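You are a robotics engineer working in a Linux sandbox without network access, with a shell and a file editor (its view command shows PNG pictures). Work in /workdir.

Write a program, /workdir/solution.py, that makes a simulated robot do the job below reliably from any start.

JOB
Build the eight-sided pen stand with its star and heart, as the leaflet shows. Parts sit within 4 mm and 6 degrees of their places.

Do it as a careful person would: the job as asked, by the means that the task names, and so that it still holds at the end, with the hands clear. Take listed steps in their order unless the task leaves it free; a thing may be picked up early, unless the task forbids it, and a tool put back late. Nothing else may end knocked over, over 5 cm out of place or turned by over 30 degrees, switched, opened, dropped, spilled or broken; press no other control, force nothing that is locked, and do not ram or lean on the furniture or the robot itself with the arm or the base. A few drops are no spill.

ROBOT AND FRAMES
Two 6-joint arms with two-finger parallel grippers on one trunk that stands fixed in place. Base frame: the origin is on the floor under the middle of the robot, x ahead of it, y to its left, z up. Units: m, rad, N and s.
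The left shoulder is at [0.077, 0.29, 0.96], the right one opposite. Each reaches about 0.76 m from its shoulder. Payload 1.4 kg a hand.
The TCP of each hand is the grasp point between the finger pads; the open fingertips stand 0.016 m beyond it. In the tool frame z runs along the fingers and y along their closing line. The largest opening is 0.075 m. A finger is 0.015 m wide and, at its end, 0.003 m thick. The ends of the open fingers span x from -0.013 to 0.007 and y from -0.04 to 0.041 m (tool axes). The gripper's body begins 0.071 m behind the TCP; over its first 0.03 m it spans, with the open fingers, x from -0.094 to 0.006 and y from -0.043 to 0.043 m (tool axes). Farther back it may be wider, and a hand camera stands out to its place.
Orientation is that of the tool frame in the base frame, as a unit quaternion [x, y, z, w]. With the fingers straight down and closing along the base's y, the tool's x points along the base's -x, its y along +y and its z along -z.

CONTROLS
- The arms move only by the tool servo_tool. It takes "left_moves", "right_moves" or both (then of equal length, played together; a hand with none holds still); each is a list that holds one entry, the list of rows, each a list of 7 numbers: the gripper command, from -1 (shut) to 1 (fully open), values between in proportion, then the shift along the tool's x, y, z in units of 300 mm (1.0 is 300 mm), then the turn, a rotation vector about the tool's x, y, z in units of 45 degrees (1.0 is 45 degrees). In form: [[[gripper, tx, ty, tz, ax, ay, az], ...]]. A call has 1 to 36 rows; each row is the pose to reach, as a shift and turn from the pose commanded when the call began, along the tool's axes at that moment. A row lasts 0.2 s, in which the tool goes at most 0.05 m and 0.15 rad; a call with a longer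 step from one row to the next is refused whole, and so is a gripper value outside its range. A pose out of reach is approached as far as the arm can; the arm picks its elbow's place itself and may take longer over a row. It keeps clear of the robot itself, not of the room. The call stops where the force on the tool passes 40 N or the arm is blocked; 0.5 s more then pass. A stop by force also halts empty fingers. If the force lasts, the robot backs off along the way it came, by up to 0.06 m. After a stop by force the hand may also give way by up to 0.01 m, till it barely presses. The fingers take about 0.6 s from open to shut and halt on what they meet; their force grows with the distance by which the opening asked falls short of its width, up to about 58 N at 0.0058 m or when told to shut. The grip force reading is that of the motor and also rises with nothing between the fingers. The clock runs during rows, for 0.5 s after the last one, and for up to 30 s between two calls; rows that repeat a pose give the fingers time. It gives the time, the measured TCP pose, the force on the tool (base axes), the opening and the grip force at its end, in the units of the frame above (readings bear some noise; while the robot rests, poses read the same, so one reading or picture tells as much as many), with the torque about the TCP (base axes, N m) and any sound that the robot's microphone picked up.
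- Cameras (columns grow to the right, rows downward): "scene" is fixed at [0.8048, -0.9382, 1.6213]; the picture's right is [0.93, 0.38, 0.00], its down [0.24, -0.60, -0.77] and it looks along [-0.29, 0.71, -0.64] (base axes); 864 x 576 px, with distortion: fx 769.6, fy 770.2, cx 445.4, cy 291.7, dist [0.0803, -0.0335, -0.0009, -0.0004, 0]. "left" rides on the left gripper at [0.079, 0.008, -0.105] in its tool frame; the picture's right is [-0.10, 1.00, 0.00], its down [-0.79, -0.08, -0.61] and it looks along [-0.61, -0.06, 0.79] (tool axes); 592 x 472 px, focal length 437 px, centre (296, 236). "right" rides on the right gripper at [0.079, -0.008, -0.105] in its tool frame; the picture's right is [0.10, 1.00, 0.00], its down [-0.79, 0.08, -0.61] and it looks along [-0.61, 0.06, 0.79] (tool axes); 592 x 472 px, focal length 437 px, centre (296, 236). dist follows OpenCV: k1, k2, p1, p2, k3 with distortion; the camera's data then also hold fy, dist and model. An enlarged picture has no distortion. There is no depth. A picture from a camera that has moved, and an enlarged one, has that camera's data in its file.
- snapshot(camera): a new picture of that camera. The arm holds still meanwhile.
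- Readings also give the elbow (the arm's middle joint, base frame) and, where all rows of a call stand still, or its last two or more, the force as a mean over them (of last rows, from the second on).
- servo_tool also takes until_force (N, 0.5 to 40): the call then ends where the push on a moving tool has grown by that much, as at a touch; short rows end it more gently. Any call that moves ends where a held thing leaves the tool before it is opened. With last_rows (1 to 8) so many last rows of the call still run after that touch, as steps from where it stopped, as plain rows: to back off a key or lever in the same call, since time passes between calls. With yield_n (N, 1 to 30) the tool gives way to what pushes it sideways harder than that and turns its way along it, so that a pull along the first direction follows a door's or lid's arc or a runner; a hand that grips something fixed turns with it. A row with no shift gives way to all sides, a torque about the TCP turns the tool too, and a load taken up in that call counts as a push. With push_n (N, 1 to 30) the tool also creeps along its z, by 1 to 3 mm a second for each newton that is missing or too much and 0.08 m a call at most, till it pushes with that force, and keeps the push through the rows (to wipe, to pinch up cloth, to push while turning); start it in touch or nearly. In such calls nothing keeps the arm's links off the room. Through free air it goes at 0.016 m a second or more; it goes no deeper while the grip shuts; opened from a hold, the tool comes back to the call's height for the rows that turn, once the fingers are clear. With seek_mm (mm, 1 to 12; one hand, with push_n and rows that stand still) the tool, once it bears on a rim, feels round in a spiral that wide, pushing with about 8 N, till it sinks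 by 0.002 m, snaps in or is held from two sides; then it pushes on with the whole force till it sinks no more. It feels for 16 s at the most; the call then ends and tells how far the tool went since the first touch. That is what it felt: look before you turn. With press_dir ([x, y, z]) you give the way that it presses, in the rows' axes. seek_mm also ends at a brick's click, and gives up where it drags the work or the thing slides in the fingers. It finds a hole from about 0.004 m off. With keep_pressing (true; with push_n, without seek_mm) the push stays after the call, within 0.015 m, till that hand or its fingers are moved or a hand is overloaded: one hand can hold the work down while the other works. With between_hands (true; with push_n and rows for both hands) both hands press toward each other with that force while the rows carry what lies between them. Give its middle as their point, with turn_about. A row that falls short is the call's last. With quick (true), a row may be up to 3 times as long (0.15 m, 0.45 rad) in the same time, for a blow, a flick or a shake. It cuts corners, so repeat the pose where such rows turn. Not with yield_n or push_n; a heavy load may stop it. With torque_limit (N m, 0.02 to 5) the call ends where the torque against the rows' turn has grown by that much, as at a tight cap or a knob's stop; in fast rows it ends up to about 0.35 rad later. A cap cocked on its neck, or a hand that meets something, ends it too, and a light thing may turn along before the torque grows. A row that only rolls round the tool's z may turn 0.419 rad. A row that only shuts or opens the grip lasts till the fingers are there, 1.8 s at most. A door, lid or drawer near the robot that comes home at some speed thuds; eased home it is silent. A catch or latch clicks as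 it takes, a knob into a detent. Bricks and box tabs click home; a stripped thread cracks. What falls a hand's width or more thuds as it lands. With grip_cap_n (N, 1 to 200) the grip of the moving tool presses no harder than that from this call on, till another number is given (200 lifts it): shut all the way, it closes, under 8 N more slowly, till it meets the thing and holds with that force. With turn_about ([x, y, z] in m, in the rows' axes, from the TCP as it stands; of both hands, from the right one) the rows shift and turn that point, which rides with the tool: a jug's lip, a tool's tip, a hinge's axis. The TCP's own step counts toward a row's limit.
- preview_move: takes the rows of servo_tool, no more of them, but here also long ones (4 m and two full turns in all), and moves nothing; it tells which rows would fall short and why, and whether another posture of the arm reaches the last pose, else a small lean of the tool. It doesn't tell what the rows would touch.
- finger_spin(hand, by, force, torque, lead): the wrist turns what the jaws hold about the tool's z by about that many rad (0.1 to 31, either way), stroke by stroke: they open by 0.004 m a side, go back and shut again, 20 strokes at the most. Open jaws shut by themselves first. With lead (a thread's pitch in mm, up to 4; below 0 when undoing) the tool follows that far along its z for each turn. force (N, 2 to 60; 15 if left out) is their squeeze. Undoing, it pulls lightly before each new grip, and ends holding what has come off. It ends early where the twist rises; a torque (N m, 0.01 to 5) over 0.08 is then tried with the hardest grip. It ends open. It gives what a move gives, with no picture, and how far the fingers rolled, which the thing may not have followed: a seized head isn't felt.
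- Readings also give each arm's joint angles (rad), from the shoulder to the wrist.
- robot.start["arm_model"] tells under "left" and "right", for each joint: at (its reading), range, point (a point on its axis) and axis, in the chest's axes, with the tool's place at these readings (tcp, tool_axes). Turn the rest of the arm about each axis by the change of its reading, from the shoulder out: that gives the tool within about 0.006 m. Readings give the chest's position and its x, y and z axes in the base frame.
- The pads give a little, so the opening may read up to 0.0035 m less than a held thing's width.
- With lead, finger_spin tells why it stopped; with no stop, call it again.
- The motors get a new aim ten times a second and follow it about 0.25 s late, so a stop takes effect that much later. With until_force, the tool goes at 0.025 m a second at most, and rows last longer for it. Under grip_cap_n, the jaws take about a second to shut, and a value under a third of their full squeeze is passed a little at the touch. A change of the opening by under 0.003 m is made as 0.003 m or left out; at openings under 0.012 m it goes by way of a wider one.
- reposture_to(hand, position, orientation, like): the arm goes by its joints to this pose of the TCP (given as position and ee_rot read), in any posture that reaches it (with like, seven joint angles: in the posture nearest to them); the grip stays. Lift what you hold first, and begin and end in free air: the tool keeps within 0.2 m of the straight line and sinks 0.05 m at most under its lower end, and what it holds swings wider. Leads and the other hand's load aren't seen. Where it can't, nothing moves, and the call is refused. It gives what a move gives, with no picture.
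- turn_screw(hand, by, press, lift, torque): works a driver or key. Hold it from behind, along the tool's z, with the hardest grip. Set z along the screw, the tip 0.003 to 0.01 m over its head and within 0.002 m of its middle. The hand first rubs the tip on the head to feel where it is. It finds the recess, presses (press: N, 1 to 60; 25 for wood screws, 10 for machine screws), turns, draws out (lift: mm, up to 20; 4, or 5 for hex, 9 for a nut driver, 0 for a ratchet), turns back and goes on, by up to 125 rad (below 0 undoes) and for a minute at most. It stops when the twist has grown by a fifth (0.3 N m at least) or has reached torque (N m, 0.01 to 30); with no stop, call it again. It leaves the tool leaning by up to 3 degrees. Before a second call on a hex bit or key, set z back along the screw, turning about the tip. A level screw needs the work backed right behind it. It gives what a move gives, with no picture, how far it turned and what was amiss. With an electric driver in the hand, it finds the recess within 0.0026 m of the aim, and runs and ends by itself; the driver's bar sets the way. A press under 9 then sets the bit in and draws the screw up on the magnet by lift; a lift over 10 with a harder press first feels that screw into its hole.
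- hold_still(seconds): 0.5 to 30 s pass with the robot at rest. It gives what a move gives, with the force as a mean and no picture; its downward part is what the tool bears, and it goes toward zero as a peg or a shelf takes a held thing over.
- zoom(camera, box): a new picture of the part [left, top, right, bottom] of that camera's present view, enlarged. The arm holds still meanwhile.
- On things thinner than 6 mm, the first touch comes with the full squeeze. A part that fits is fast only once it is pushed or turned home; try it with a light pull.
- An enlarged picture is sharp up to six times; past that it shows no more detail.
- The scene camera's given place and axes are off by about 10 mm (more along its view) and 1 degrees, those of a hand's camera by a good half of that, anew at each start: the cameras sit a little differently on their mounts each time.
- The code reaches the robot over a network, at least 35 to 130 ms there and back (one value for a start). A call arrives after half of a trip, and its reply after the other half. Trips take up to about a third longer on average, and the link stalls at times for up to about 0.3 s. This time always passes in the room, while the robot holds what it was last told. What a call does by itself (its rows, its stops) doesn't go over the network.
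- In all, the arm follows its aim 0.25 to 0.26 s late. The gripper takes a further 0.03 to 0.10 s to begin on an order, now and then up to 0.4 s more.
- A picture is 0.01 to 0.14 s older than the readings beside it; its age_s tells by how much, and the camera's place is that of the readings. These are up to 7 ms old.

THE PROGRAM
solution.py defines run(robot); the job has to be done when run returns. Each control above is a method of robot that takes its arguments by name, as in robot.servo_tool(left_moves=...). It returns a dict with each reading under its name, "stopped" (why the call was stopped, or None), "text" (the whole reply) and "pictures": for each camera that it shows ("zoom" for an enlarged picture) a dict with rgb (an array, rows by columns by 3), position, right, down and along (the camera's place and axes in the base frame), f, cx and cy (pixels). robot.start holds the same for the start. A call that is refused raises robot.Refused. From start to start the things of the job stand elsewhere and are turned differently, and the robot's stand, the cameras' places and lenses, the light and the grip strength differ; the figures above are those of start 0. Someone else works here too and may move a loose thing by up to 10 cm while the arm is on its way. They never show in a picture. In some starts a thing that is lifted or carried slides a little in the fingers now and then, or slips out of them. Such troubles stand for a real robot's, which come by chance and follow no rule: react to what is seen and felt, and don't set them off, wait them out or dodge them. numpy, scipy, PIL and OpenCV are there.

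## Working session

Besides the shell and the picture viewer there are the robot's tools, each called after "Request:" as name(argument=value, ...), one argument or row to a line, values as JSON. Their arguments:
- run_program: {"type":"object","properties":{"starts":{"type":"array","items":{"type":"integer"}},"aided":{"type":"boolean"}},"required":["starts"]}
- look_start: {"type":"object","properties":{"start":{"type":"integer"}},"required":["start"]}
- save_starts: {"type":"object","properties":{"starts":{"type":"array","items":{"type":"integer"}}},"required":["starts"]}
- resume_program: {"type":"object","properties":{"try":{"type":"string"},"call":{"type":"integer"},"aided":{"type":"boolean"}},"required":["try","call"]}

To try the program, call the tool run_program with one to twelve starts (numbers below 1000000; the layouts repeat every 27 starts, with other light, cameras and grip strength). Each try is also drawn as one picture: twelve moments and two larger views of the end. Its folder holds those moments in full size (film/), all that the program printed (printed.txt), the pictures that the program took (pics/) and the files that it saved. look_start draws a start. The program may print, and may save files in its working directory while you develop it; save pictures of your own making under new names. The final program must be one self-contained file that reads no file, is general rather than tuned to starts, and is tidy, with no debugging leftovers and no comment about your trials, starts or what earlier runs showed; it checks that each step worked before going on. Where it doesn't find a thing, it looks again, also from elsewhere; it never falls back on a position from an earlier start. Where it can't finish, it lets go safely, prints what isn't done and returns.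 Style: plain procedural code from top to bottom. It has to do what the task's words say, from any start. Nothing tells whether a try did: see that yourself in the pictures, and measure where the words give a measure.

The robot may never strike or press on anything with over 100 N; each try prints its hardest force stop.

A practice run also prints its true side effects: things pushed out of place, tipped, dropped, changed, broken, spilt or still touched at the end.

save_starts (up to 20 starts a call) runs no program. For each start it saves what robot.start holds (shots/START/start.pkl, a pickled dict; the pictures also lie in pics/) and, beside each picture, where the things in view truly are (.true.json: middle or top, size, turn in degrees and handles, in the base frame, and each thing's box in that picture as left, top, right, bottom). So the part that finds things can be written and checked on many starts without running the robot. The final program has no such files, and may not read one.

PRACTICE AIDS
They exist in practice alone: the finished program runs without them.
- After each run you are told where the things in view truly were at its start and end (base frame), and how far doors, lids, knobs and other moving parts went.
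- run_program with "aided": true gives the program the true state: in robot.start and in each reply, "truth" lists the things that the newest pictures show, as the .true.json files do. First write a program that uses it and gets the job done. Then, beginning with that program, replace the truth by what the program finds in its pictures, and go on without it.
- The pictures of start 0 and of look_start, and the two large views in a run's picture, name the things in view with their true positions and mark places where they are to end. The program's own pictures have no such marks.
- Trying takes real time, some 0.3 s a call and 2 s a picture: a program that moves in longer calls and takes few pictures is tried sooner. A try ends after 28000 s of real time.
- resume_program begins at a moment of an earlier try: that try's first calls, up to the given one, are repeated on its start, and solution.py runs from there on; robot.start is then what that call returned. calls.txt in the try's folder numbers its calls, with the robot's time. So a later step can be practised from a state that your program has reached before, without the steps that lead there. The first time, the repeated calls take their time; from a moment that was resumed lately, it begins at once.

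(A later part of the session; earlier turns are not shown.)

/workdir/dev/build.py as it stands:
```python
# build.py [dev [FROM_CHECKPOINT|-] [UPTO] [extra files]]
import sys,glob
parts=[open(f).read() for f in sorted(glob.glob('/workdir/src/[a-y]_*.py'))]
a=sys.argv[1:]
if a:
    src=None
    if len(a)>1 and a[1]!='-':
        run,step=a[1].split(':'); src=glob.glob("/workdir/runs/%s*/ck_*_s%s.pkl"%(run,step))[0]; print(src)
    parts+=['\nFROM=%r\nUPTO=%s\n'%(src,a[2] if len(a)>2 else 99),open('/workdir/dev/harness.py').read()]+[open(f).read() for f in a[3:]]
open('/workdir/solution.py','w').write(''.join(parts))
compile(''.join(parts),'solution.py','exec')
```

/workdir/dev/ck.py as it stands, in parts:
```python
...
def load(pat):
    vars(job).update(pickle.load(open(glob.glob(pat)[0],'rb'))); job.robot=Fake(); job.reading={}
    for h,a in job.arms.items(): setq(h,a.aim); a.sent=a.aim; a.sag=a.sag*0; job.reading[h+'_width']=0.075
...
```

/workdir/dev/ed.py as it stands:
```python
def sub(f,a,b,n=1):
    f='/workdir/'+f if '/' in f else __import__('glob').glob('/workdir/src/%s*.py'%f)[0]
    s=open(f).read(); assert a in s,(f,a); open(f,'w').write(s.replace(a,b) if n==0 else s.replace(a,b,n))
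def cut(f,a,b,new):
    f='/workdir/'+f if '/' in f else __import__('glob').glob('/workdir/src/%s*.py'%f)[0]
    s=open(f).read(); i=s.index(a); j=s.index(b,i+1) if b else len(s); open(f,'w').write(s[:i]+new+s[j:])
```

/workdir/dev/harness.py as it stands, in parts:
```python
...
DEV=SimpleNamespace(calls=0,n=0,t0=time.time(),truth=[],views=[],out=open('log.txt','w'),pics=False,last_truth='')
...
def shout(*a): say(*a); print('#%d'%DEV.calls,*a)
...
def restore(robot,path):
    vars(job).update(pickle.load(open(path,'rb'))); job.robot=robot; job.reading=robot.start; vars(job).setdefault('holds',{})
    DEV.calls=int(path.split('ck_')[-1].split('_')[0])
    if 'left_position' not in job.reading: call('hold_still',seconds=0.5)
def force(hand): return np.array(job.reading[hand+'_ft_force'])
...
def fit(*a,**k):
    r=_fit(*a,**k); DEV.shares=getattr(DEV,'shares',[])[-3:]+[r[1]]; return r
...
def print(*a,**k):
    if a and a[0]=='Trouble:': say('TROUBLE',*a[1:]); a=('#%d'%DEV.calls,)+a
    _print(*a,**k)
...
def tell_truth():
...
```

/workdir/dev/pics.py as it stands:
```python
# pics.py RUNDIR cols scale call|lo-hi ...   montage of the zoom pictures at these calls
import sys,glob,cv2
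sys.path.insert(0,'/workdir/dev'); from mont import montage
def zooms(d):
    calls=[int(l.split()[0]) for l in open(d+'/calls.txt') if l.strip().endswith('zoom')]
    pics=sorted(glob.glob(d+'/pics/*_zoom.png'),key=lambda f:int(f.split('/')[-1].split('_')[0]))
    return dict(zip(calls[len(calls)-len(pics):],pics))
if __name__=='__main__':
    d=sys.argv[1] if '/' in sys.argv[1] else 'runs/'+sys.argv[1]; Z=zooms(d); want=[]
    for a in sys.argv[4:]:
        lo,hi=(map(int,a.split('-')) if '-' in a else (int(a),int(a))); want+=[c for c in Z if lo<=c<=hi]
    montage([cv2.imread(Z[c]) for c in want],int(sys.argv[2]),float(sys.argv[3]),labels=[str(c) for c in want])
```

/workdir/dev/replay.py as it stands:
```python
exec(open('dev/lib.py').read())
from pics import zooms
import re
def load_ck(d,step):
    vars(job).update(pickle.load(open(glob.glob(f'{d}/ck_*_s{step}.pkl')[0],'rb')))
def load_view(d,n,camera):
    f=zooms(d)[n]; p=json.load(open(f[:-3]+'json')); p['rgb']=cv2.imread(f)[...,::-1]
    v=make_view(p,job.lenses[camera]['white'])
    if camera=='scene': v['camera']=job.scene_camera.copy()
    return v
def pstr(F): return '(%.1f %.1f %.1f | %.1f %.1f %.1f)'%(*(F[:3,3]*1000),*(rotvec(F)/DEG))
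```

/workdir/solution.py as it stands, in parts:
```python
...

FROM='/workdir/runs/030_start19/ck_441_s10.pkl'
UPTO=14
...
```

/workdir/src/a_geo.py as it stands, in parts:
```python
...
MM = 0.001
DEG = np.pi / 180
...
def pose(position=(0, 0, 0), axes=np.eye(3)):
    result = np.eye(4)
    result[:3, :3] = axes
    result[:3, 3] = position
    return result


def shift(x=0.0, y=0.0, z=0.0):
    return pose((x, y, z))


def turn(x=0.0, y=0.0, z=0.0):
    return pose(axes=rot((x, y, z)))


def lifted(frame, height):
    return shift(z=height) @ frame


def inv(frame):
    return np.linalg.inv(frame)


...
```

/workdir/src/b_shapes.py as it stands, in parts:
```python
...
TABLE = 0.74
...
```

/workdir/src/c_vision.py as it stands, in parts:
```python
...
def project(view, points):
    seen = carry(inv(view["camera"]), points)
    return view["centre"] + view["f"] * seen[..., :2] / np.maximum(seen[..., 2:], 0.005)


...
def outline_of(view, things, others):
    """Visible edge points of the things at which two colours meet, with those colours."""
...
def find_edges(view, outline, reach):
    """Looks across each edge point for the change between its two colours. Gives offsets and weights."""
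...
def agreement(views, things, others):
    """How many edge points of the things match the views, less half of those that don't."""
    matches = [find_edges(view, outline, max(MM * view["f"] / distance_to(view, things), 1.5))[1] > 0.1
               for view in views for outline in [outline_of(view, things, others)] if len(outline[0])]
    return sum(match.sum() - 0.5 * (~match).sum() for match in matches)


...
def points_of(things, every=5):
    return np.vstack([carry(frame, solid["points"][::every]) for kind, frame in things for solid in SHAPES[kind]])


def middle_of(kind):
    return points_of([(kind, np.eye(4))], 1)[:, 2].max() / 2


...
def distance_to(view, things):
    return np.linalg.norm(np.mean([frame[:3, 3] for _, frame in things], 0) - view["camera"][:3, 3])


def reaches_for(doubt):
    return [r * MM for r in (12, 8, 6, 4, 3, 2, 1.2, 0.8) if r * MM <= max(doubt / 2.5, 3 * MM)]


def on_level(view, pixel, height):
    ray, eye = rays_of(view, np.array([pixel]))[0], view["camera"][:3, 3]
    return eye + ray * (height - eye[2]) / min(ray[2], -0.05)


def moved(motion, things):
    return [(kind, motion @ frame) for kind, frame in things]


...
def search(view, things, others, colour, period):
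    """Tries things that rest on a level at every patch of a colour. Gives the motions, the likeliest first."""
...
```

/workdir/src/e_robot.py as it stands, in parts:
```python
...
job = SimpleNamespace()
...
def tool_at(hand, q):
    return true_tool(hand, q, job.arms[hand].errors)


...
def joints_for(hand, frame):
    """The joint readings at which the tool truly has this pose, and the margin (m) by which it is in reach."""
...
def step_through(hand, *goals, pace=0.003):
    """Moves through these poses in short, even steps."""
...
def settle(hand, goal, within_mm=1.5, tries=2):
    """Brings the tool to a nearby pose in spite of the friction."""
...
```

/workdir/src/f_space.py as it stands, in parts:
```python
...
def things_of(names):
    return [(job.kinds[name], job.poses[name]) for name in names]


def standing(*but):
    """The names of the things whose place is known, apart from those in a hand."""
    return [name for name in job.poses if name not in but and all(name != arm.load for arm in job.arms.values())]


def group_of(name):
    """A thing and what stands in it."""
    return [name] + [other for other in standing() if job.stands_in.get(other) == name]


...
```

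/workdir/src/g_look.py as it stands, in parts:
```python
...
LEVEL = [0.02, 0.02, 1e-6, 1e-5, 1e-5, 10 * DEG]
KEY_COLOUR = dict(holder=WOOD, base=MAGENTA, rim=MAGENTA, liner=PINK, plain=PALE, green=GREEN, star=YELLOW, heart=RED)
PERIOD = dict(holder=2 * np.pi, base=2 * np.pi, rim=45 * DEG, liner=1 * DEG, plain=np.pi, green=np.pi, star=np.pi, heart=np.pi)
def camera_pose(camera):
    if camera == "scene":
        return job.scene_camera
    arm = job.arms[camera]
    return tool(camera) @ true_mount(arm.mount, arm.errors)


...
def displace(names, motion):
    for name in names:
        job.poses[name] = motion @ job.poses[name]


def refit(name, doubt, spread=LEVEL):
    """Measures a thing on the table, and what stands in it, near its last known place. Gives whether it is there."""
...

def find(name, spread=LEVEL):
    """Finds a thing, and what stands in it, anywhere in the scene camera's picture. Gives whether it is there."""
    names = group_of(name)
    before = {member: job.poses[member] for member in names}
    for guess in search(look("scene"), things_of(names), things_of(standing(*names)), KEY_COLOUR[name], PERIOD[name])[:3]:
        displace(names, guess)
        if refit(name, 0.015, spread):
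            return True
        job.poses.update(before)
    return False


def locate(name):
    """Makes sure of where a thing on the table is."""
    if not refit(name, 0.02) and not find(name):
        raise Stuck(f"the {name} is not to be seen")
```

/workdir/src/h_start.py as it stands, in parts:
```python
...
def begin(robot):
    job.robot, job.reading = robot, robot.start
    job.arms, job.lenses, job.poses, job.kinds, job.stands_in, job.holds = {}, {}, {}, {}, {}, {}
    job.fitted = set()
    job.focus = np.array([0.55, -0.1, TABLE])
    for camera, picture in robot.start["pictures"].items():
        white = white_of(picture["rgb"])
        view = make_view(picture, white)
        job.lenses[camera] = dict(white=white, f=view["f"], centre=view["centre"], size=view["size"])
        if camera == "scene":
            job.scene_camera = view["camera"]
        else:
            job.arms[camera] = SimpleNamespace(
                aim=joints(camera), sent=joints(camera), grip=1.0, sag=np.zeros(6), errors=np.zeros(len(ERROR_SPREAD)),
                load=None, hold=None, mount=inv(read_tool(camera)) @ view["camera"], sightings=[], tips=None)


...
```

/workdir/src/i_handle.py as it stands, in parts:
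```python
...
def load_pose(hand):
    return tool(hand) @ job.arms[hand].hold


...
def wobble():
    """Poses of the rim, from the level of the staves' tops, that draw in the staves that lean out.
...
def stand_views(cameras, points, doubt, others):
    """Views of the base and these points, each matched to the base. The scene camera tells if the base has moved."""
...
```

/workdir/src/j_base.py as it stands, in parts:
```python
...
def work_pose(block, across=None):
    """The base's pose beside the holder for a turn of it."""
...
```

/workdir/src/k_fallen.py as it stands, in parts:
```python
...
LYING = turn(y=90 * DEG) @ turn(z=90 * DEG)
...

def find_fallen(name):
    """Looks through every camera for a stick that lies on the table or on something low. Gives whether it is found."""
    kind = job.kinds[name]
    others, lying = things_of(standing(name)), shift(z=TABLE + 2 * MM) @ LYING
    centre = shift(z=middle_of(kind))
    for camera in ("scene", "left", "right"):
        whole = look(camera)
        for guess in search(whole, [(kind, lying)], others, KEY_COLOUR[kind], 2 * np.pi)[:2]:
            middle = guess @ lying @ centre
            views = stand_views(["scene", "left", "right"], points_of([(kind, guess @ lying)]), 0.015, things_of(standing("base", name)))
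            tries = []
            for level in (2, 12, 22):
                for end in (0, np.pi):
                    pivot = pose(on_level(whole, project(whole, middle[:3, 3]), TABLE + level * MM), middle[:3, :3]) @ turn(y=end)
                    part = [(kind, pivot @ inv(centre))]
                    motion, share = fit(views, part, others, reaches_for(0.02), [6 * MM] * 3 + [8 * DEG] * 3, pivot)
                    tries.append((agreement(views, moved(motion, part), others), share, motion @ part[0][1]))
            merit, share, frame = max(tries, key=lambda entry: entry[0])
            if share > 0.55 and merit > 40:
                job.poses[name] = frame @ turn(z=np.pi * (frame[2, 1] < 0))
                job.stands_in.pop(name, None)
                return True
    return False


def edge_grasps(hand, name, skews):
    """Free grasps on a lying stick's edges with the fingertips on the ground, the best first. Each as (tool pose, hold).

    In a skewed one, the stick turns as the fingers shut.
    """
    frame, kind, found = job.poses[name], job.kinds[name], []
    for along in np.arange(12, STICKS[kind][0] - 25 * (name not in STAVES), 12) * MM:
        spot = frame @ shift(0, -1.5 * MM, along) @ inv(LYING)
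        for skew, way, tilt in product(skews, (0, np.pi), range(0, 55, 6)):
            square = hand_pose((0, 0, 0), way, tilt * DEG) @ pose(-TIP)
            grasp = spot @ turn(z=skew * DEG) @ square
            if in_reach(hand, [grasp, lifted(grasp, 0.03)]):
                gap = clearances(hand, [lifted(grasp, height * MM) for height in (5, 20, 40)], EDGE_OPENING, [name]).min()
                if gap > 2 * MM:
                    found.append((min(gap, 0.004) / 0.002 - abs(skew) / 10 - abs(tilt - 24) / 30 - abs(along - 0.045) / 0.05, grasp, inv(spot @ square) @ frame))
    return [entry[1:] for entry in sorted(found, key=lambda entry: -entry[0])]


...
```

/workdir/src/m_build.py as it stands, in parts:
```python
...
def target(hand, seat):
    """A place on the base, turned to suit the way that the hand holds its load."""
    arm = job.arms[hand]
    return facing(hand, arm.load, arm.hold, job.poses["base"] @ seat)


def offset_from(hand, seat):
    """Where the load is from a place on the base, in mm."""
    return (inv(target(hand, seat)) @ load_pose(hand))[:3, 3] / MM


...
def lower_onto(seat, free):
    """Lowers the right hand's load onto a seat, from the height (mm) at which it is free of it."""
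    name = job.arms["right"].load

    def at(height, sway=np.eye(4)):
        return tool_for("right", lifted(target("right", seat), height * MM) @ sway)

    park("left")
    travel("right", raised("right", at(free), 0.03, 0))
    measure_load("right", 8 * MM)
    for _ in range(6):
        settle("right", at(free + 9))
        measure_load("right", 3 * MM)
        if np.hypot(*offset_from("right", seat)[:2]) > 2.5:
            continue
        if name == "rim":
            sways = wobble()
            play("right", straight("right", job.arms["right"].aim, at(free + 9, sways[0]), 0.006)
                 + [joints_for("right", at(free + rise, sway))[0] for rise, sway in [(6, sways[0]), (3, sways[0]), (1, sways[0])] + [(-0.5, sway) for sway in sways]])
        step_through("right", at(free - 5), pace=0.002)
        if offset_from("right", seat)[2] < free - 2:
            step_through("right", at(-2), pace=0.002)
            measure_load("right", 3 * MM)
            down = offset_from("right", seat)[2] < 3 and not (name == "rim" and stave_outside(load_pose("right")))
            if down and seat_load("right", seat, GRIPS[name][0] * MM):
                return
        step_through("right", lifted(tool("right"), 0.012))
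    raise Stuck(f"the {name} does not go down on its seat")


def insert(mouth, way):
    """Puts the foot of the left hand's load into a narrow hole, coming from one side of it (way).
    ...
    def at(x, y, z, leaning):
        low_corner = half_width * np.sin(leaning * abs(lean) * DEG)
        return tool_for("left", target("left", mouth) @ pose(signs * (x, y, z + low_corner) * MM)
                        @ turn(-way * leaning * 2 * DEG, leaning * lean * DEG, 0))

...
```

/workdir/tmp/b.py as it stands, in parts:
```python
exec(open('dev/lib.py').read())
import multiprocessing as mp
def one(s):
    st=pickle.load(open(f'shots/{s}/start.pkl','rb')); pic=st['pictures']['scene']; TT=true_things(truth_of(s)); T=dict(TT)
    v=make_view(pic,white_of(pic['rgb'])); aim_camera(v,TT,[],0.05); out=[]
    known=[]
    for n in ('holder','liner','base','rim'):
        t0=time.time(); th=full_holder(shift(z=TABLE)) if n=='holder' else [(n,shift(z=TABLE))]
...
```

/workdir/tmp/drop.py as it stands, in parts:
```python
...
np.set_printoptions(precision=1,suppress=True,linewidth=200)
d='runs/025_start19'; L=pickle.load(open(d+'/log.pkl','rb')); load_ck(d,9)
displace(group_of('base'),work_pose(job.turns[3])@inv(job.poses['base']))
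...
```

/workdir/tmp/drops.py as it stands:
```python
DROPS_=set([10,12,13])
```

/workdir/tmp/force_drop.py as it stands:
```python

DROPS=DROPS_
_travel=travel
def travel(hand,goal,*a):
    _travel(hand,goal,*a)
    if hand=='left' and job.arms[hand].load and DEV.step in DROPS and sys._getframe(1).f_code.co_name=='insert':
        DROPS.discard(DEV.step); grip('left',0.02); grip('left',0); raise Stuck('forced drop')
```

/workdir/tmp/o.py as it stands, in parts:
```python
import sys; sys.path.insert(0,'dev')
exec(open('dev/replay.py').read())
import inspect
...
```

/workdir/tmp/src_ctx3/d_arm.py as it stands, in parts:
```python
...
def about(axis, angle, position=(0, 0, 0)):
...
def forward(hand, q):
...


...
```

```bash
cd /workdir && grep -v "refit\|TRUTH" runs/031_start19/log.txt | uniq | awk '/===== 11/{f=1} f||!/offset/' | sed 's/change ([^)]*)//' | cut -c1-150 | head -64
```

```text
#441 ===== 10 stave 8 is in 186s
#449   pinch stave 6  tilt 45 off -6 width 0.003 (0.7 0.3 0.5 | -0.0 0.1 0.1)
#453 TROUBLE forced drop
#453 REGROUP
#462   fallen stave 6 True [ 388.2 -160.4  741.3] [ 98.3 -18.2  -0.8] up 1.00 ([0.39, -0.158, 0.742], 80.0, 90)
#469   edges right  tilt 24 width 0.0186 (-0.0 14.9 46.7 | 51.3 51.3 -79.0)
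#481   passed  0.003 (array([ 0.6,  0.2,  2.1, -0.5,  1. , -0.2]), np.float64(0.09346723337106125)) (array([0.2, 0.1, 2. , 0. , 0.9, 0.4]), np.float64
#485   measure  [90.8 90.7 87.6]  err [-0.3 -0.4 -0.3] at (-3.3 -30.0 21.0 | 1.7 5.5 0.7)
#489   measure  [92.4 95.1 85.9]  err [ 0.4 -0.4  0.9] at (-2.6 -0.6 8.2 | 1.8 5.1 0.3)
#492   measure  [92.  96.8 84.9]  err [ 0.  -0.7  0.9] at (-3.6 -0.1 7.2 | 1.8 5.1 0.2)
#497   measure  [92.2 96.3 84. ]  err [-0.3 -0.3  0.4] at (0.5 0.6 -14.6 | -0.1 0.1 0.1)
#501   confirm stave 6 [92.  98.  84.7] (0.5 0.4 0.5 | -0.1 -0.0 -0.1) err [-0.4 -0.5 -0.6]
#501 ===== 11 the rim is on 317s
#512   pinch rim  tilt 45 off -13 width 0.0131 (2.1 0.8 0.2 | -0.1 -0.1 -0.1)
#516   measure  [92.7 85.5 94.3]  err [-0.7  0.1 -1.4] at (-0.7 -1.7 41.3 | -0.2 -0.2 -1.0)
#520   measure  [92.5 88.8 86.3]  err [-0.2 -1.2 -0.9] at (0.1 0.0 16.8 | 0.1 0.0 -0.0)
#520     offset [ 0.1  0.  16.8] F [ 0.3  0.  -0.9]
#523     offset [ 3.1  1.  11.7] F [ 0.9  0.1 -1.8]
#528   measure  [94.1 89.9 89.2]  err [ 0.5 -0.8 -0.9] at (-0.1 1.6 18.8 | 0.1 -0.3 -0.2)
#528     offset [-0.1  1.6 18.8] F [-0.4 -0.3 -1.5]
#531     offset [2.4 0.2 9.7] F [-0.2  0.3 -2.2]
#536   measure  [94.5 89.  88.4]  err [ 0.1 -0.6 -1.5] at (-1.0 -2.2 18.2 | -0.1 0.0 0.0)
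#536     offset [-1.  -2.2 18.2] F [-0.2  0.2 -0.4]
#539     offset [ 3.8  1.7 11.2] F [ 1.9  1.3 -1.6]
#543   measure  [94.4 89.1 89.9]  err [ 0.1 -1.  -1.3] at (1.3 -0.8 20.4 | -0.0 -0.4 -0.3)
#543     offset [ 1.3 -0.8 20.4] F [ 0.5 -0.2  0.4]
#546     offset [ 3.8  2.9 10.8] F [ 0.5  0.5 -1.1]
#550   measure  [93.4 89.5 89. ]  err [-0.3 -0.7 -1.1] at (-0.0 0.6 19.6 | 0.2 -0.3 -0.2)
#550     offset [-0.   0.6 19.6] F [-0.2 -0.3 -0.9]
#553     offset [ 4.8  2.7 13.5] F [ 1.3  2.2 -2. ]
#557   measure  [93.4 88.8 91.3]  err [ 0.2 -0.8 -1.7] at (0.4 -0.5 20.0 | -0.1 -0.0 0.2)
#557     offset [ 0.4 -0.5 20. ] F [-2.  -0.7 -0.1]
#560     offset [2.9 1.2 9.8] F [-0.4  1.  -0.6]
#561 TROUBLE the rim does not go down on its seat
#561 REGROUP
#567   measure  [94.7 90.5 94.1]  err [ 0.5 -1.  -0.7] at (3.8 -2.1 42.0 | -0.4 -1.7 0.8)
#570   measure  [93.2 90.3 87.2]  err [-0.  -1.2 -1.4] at (-0.5 2.2 19.3 | 0.1 -0.3 -0.1)
#570     offset [-0.5  2.2 19.3] F [-1.4  0.5 -0.7]
#573     offset [ 3.7  2.3 10.7] F [ 0.3  0.9 -1.7]
#577   measure  [93.2 88.7 88.5]  err [-0.3 -1.3 -1.1] at (-0.0 -0.1 19.7 | -0.1 0.1 0.2)
#577     offset [-0.  -0.1 19.7] F [ 0.2 -0.1 -0.5]
#580     offset [ 4.8  1.9 12.6] F [ 1.   1.4 -0.8]
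#584   measure  [94.4 89.6 88.7]  err [ 0.5 -1.3 -0.9] at (-0.4 -0.9 19.8 | 0.0 0.2 0.2)
#584     offset [-0.4 -0.9 19.8] F [-1.7 -1.5 -0.2]
#587     offset [1.7 1.5 8.9] F [ 2.6  1.7 -0.3]
#590   measure  [93.2 90.6 88.3]  err [-0.2 -1.  -1.5] at (6.9 3.8 6.1 | 1.0 -2.4 0.0)
#590     offset [6.9 3.8 6.1] F [-0.1  0.9  3. ]
#594   measure  [93.5 89.5 88.5]  err [-0.  -1.2 -0.9] at (0.1 -0.9 19.8 | -0.1 0.2 0.2)
#594     offset [ 0.1 -0.9 19.8] F [-1.1 -0.9 -1.2]
#597     offset [ 5.1  2.2 13.8] F [-0.4 -0.1 -2.4]
#602   measure  [94.1 90.6 86.8]  err [-0.3 -1.2 -0.8] at (-0.0 0.1 18.9 | 0.0 -0.0 -0.1)
#602     offset [-0.   0.1 18.9] F [0.9 1.5 0.6]
#605     offset [2.4 1.6 8.4] F [-3.5 -2.1 -3.4]
#608   measure  [93.8 89.6 90.3]  err [-0.2 -0.9 -1.2] at (0.1 0.3 -0.5 | -0.0 -0.2 0.0)
#608     offset [ 0.1  0.3 -0.5] F [-2.6 -2.2  1.7]
#610   outside False
#612   measure  [94.1 89.2 89.8]  err [-0.2 -1.  -1.3] at (0.2 0.3 -0.6 | -0.0 -0.3 0.0)
#612     offset [ 0.2  0.3 -0.6] F [-2.6 -2.2  1.7]
#616   confirm rim [93.9 88.5 92.2] (0.3 0.1 -0.4 | -0.2 -0.2 -0.0) err [ 0.1 -1.1 -1.1]
#618 ===== 12 the star is in 684s
#626   pinch star  tilt 35 off -19 width 0.0046 (2.3 -0.3 0.8 | 0.0 -0.0 -0.1)
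#629 SOUND heard: thud
#630 TROUBLE forced drop
#630 REGROUP
```

```bash
cd /workdir && python3 dev/pics.py 031_start19 3 0.62 460-462
```

```text
(no output)
```

View /workdir/tmp/m.png

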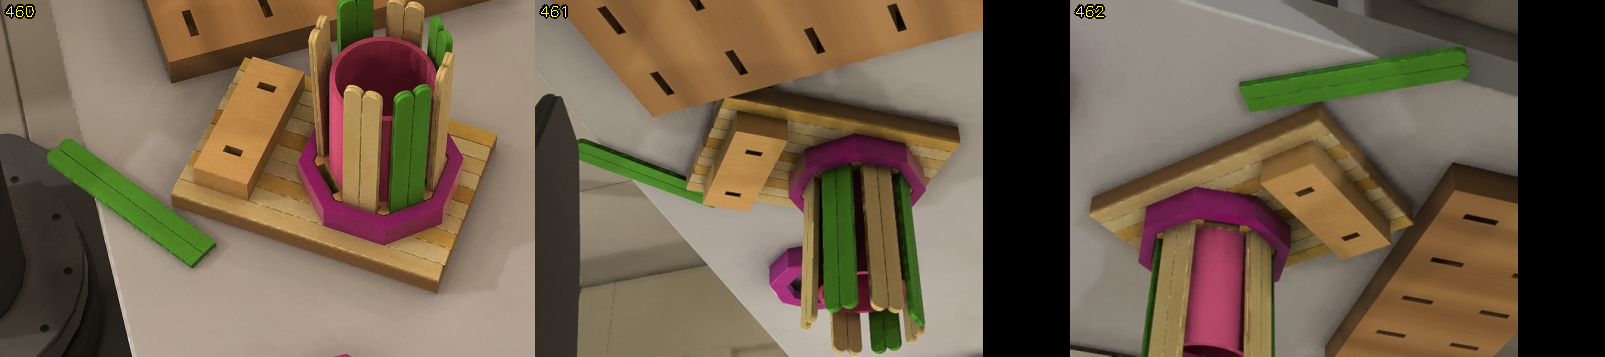

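```bash
cd /workdir && cat > tmp/f.py <<'E'
import sys; sys.path.insert(0,'dev')
exec(open('dev/replay.py').read())
np.set_printoptions(precision=1,suppress=True)
def sharp(views,things,others,tol):
    tot=0
    for view in views:
        o=outline_of(view,things,others)
        if len(o[0])==0: continue
        scale=view['f']/distance_to(view,things); f,w=find_edges(view,o,max(1.5*MM*scale,1.5))
        tot+=((w>0.1)*np.exp(-(f/scale/tol)**2)-0.33).sum()
    return tot
for d,st,n,name,mid,way in (('030_start19',9,380,'stave 5',(596.1,12.6,741.5),(75,66.1)),('030_start19',9,397,'stave 5',(688.3,-299.3,741.9),(100,-.7)),('030_start19',10,462,'stave 6',(385,-158.9,741),(-69.3,72.1)),('031_start19',10,462,'stave 6',(388.2,-160.4,741.3),(-98.3,18.2))):
    d='runs/'+d; load_ck(d,st); L=pickle.load(open(d+'/log.pkl','rb')); job.reading={}
    for h in ('left','right'):
        T=forward(h,[e for e in L if e['hand']==h and e['n']<n][-1]['q']); job.reading.update({h+'_position':T[:3,3],h+'_ee_rot':Rotation.from_matrix(T[:3,:3]).as_quat(),h+'_width':0.075})
    if st==9: displace(group_of('base'),work_pose(job.turns[3])@inv(job.poses['base']))
    def look(c,*a): return dict(load_view(d,n-2+('scene','left','right').index(c),c),camera=camera_pose(c))
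    refit('base',0.02); others=things_of(standing(name))
    views=stand_views(['scene','left','right'],np.zeros((1,3)),0.015,things_of(standing('base',name))); print(d,n,len(views))
    for end in (0,np.pi):
        piv=about(2,np.arctan2(way[1],way[0])+end,np.array(mid)*MM)@LYING; part=[('green',piv@shift(z=-0.057))]
        m,s=fit(views,part,others,reaches_for(0.02),[6*MM]*3+[8*DEG]*3,piv); P=moved(m,part)
        print('   %.2f %.0f'%(s,agreement(views,P,others)),[round(sharp(views,P,others,t*MM)) for t in (.3,.5,.8)],[round(sharp([v],P,others,.5*MM)) for v in views],[round(sharp([v],moved(fit([v],P,others,[2*MM,1.2*MM,.8*MM],[2*MM]*3+[2*DEG]*3,m@piv)[0],P),others,.5*MM)) for v in views])
E
python3 tmp/f.py
```

```text
runs/030_start19 380 3
   0.92 166 [49, 82, 98] [40, 41, 0] [56, 41, 0]
   0.93 160 [37, 69, 89] [40, 29, 0] [52, 37, 0]
runs/030_start19 397 3
   0.96 220 [53, 82, 105] [64, 16, 2] [67, 24, 30]
   0.92 208 [33, 59, 84] [49, 16, -5] [51, 20, 16]
runs/030_start19 462 3
   0.99 323 [126, 150, 175] [63, 19, 68] [69, 62, 70]
   0.98 308 [109, 133, 163] [56, 20, 58] [58, 55, 58]Traceback (most recent call last):
  File "/workdir/tmp/f.py", line 15, in <module>
    T=forward(h,[e for e in L if e['hand']==h and e['n']<n][-1]['q']); job.reading.update({h+'_position':T[:3,3],h+'_ee_rot':Rotation.from_matrix(T[:3,:3]).as_quat(),h+'_width':0.075})
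                ~~~~~~~~~~~~~~~~~~~~~~~~~~~~~~~~~~~~~~~~~~~^^^^
IndexError: list index out of range
```

```bash
cd /workdir && sed -i "s/T=forward(h,\[e for e in L if e\['hand'\]==h and e\['n'\]<n\]\[-1\]\['q'\])/T=forward(h,([job.arms[h].aim]+[e['q'] for e in L if e['hand']==h and e['n']<n])[-1])/" tmp/f.py && python3 tmp/f.py | tail -3
```

```text
runs/031_start19 462 3
   0.93 220 [119, 131, 140] [47, 13, 71] [50, 38, 71]
   0.94 213 [101, 115, 129] [42, 16, 57] [41, 37, 57]
```

```bash
cd /workdir && python3 - <<'E'
import sys; sys.path.insert(0,'dev')
from ed import *
cut('k_','def find_fallen','def edge_grasps','''def likeness(view, things, others):
    """How closely the outline of things that lie about here can be laid on a view."""
    things = moved(fit([view], things, others, reaches_for(0), [2 * MM] * 3 + [2 * DEG] * 3)[0], things)
    outline, scale = outline_of(view, things, others), view["f"] / distance_to(view, things)
    if not len(outline[0]):
        return 0
    offsets, weights = find_edges(view, outline, max(1.5 * MM * scale, 1.5))
    return ((weights > 0.1) * np.exp(-(offsets / scale / (0.5 * MM)) ** 2) - 0.33).sum()


def find_fallen(name):
    """Looks through every camera for a stick that lies on the table or on something low. Gives whether it is found."""
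    kind = job.kinds[name]
    others, lying, centre = things_of(standing(name)), lifted(LYING, TABLE + 2 * MM), shift(z=middle_of(kind))
    for camera in job.lenses:
        whole = look(camera)
        for guess in search(whole, [(kind, lying)], others, KEY_COLOUR[kind], 2 * np.pi)[:2]:
            views = stand_views(job.lenses, points_of([(kind, guess @ lying)]), 0.015, things_of(standing("base", name)))
            middle, tries = guess @ lying @ centre, []
            for level in (2, 12, 22):
                pivot = pose(on_level(whole, project(whole, middle[:3, 3]), TABLE + level * MM), middle[:3, :3])
                part = [(kind, pivot @ inv(centre))]
                motion, share = fit(views, part, others, reaches_for(0.02), [6 * MM] * 3 + [8 * DEG] * 3, pivot)
                tries.append((agreement(views, moved(motion, part), others), share, motion @ pivot))
            merit, share, middle = max(tries, key=lambda entry: entry[0])
            if share > 0.55 and merit > 40:
                ends = [middle @ turn(y=end) @ inv(centre) for end in (0, np.pi)]
                job.poses[name] = max(ends, key=lambda frame: sum(likeness(view, [(kind, frame)], others) for view in views))
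                job.stands_in.pop(name, None)
                return True
    return False


''')
sub('h_','''    for camera, picture in robot.start["pictures"].items():
''','''    for camera in ("scene", "left", "right"):
        picture = robot.start["pictures"][camera]
''')
cut('m_','        if name == "rim":\n            sways','        if offset_from("right", seat)[2] < free - 2','''        if name == "rim":
            sways = wobble()
            step_through("right", at(free + 7, sways[0]), at(free - 3, sways[0]))
            play("right", [joints_for("right", at(free - 3, sway))[0] for sway in sways])
        step_through("right", at(free - 6), pace=0.002)
        if offset_from("right", seat)[2] > free - 2:
            settle("right", at(free - 6), tries=1)
''')
E
cat > tmp/x2.py <<'E'

_play=play
def play(hand,path):
    if hand=='right' and len(path)==38 and job.arms[hand].load=='rim':
        for k in range(0,38,6):
            _play(hand,path[k:k+6]); T=inv(target('right',DEV.seat)); shout((T@load_pose('right'))[:3,3]*1000,(T@tool_at('right',job.arms['right'].aim)@job.arms['right'].hold)[:3,3]*1000,force('right'))
        look('scene',points_of(things_of(group_of('base'))),0.03); tell_truth(); shout(DEV.last_truth.replace('z14 ','').replace('st r',''))
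    else: _play(hand,path)
E
python3 dev/build.py dev 031_start19:11 12 tmp/x2.py
```

```text
/workdir/runs/031_start19/ck_501_s11.pkl
```

Request:
resume_program(
  try="031_start19",
  call=501,
  aided=true,
)

```text
start 19: the program ran to its end; ended at 970 s after 49 calls; force stops 0; side effects: none; picture: runs/032_start19/film.png
truly, at the start (base frame, m): pen stand base middle [0.492, -0.098, 0.76], turned 46.0 degrees; card liner middle [0.673, -0.318, 0.776], turned -142.0 degrees; eight-sided rim middle [0.555, -0.214, 0.749], turned 75.0 degrees; card star middle [0.448, 0.136, 0.814], turned -42.0 degrees; card heart middle [0.491, 0.095, 0.784], turned -42.0 degrees; plain stave middle [0.324, -0.007, 0.803], turned -42.0 degrees; green stave middle [0.354, 0.028, 0.803], turned -42.0 degrees; plain stave middle [0.395, -0.008, 0.803], turned -42.0 degrees; green stave middle [0.364, -0.043, 0.803], turned -42.0 degrees; plain stave middle [0.425, 0.026, 0.803], turned -42.0 degrees; green stave middle [0.385, 0.062, 0.803], turned -42.0 degrees; plain stave middle [0.416, 0.096, 0.803], turned -42.0 degrees; green stave middle [0.456, 0.06, 0.803], turned -42.0 degrees; stave holder middle [0.403, 0.042, 0.75], turned -42.0 degrees
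truly, at the end (base frame, m): pen stand base middle [0.486, -0.084, 0.76], turned 6.0 degrees; card liner middle [0.512, -0.08, 0.806], turned -161.0 degrees; eight-sided rim middle [0.512, -0.081, 0.866], turned 48.0 degrees; card star middle [0.448, 0.138, 0.814], turned -42.0 degrees; card heart middle [0.49, 0.095, 0.784], turned -42.0 degrees; plain stave middle [0.515, -0.111, 0.811], turned -173.0 degrees; green stave middle [0.532, -0.056, 0.811], turned -39.0 degrees; plain stave middle [0.543, -0.077, 0.811], turned -83.0 degrees; green stave middle [0.537, -0.1, 0.811], turned -129.0 degrees; plain stave middle [0.481, -0.084, 0.811], turned -85.0 degrees; green stave middle [0.493, -0.105, 0.811], turned 142.0 degrees; plain stave middle [0.508, -0.05, 0.811], turned -173.0 degrees; green stave middle [0.488, -0.061, 0.811], turned -128.0 degrees; stave holder middle [0.402, 0.043, 0.75], turned -42.0 degrees
#522 [ 7.2  5.7 10.2] [1.6 5.8 8. ] [ 0.5 -0.9  0.2]
#523 [-5.5  2.3  8.2] [-5.8  1.6  8. ] [ 1.   0.2 -0.7]
#524 [-1.7 -5.9  8. ] [-1.6 -5.8  8. ] [ 2.6  2.4 -1.5]
#525 [ 7.8 -2.7 11.9] [ 5.8 -1.6  8. ] [-3.4 -2.1 -0.5]
#526 [1.9 5.7 7.1] [1.6 5.8 8. ] [-5.7 -3.3 -0.1]
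#527 [-3.9  3.1 10.4] [-5.8  1.6  8. ] [5.1 3.6 0.6]
#528 [-6.2 -0.9  8.5] [-5.8 -1.6  8. ] [ 5.7  3.4 -1.3]
#529 cali r1 a156 z30 t0, eiri r6 a171 z119 t7, pl30 a-90 t1, gr31 a46 t2, pl30 a2 t2, gr30 a-42 t1, pl31 a179 t0, gr31 a-133 t180, pl33 a91 t0, gr32 a135 t0
#550 FINAL 10 parts; off: ['grst r30 a-134 z14 t179']
#550 end 184s
```

```bash
cd /workdir && python3 - <<'E'
import sys; sys.path.insert(0,'dev')
from ed import *
cut('g_look','def find(name','def locate','''def find(name, spread=LEVEL):
    """Searches for a thing, and what stands in it, through one camera after another. Gives whether it is found."""
    names = group_of(name)
    before = {member: job.poses[member] for member in names}
    for camera in job.lenses:
        for guess in search(look(camera), things_of(names), things_of(standing(*names)), KEY_COLOUR[name], PERIOD[name])[:3]:
            displace(names, guess)
            if refit(name, 0.015 if camera == "scene" else 0.04, spread):
                return True
            job.poses.update(before)
    return False


''')
E
python3 tmp/b.py 2>&1 | tail -3; python3 dev/dry.py 0 9 | cut -c1-100; python3 dev/build.py dev
```

```text
17 ['holder [0]/14 16s', 'liner [0]/11 0s', 'base [0]/3 3s', 'rim [0]/5 0s']
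18 ['holder [0]/13 18s', 'liner [0]/16 0s', 'base [0]/4 3s', 'rim [0]/4 0s']
19 ['holder [0]/14 20s', 'liner [0]/12 0s', 'base [0]/6 3s', 'rim [0]/4 0s']
0 y40 base:35/61|line:45/0|s1:45/-11|s2:45/-16|s1:35/22e s4:45/-6|s7:45/-24|s2:35/-71e s0:45/-5|s3:4
9 y-30 ASIDE line:45/0 base:50/0|line:45/0|s1:45/-7|s2:45/-13|s2:45/-59 s4:45/-2|s7:45/-20|s7:35/32e
```

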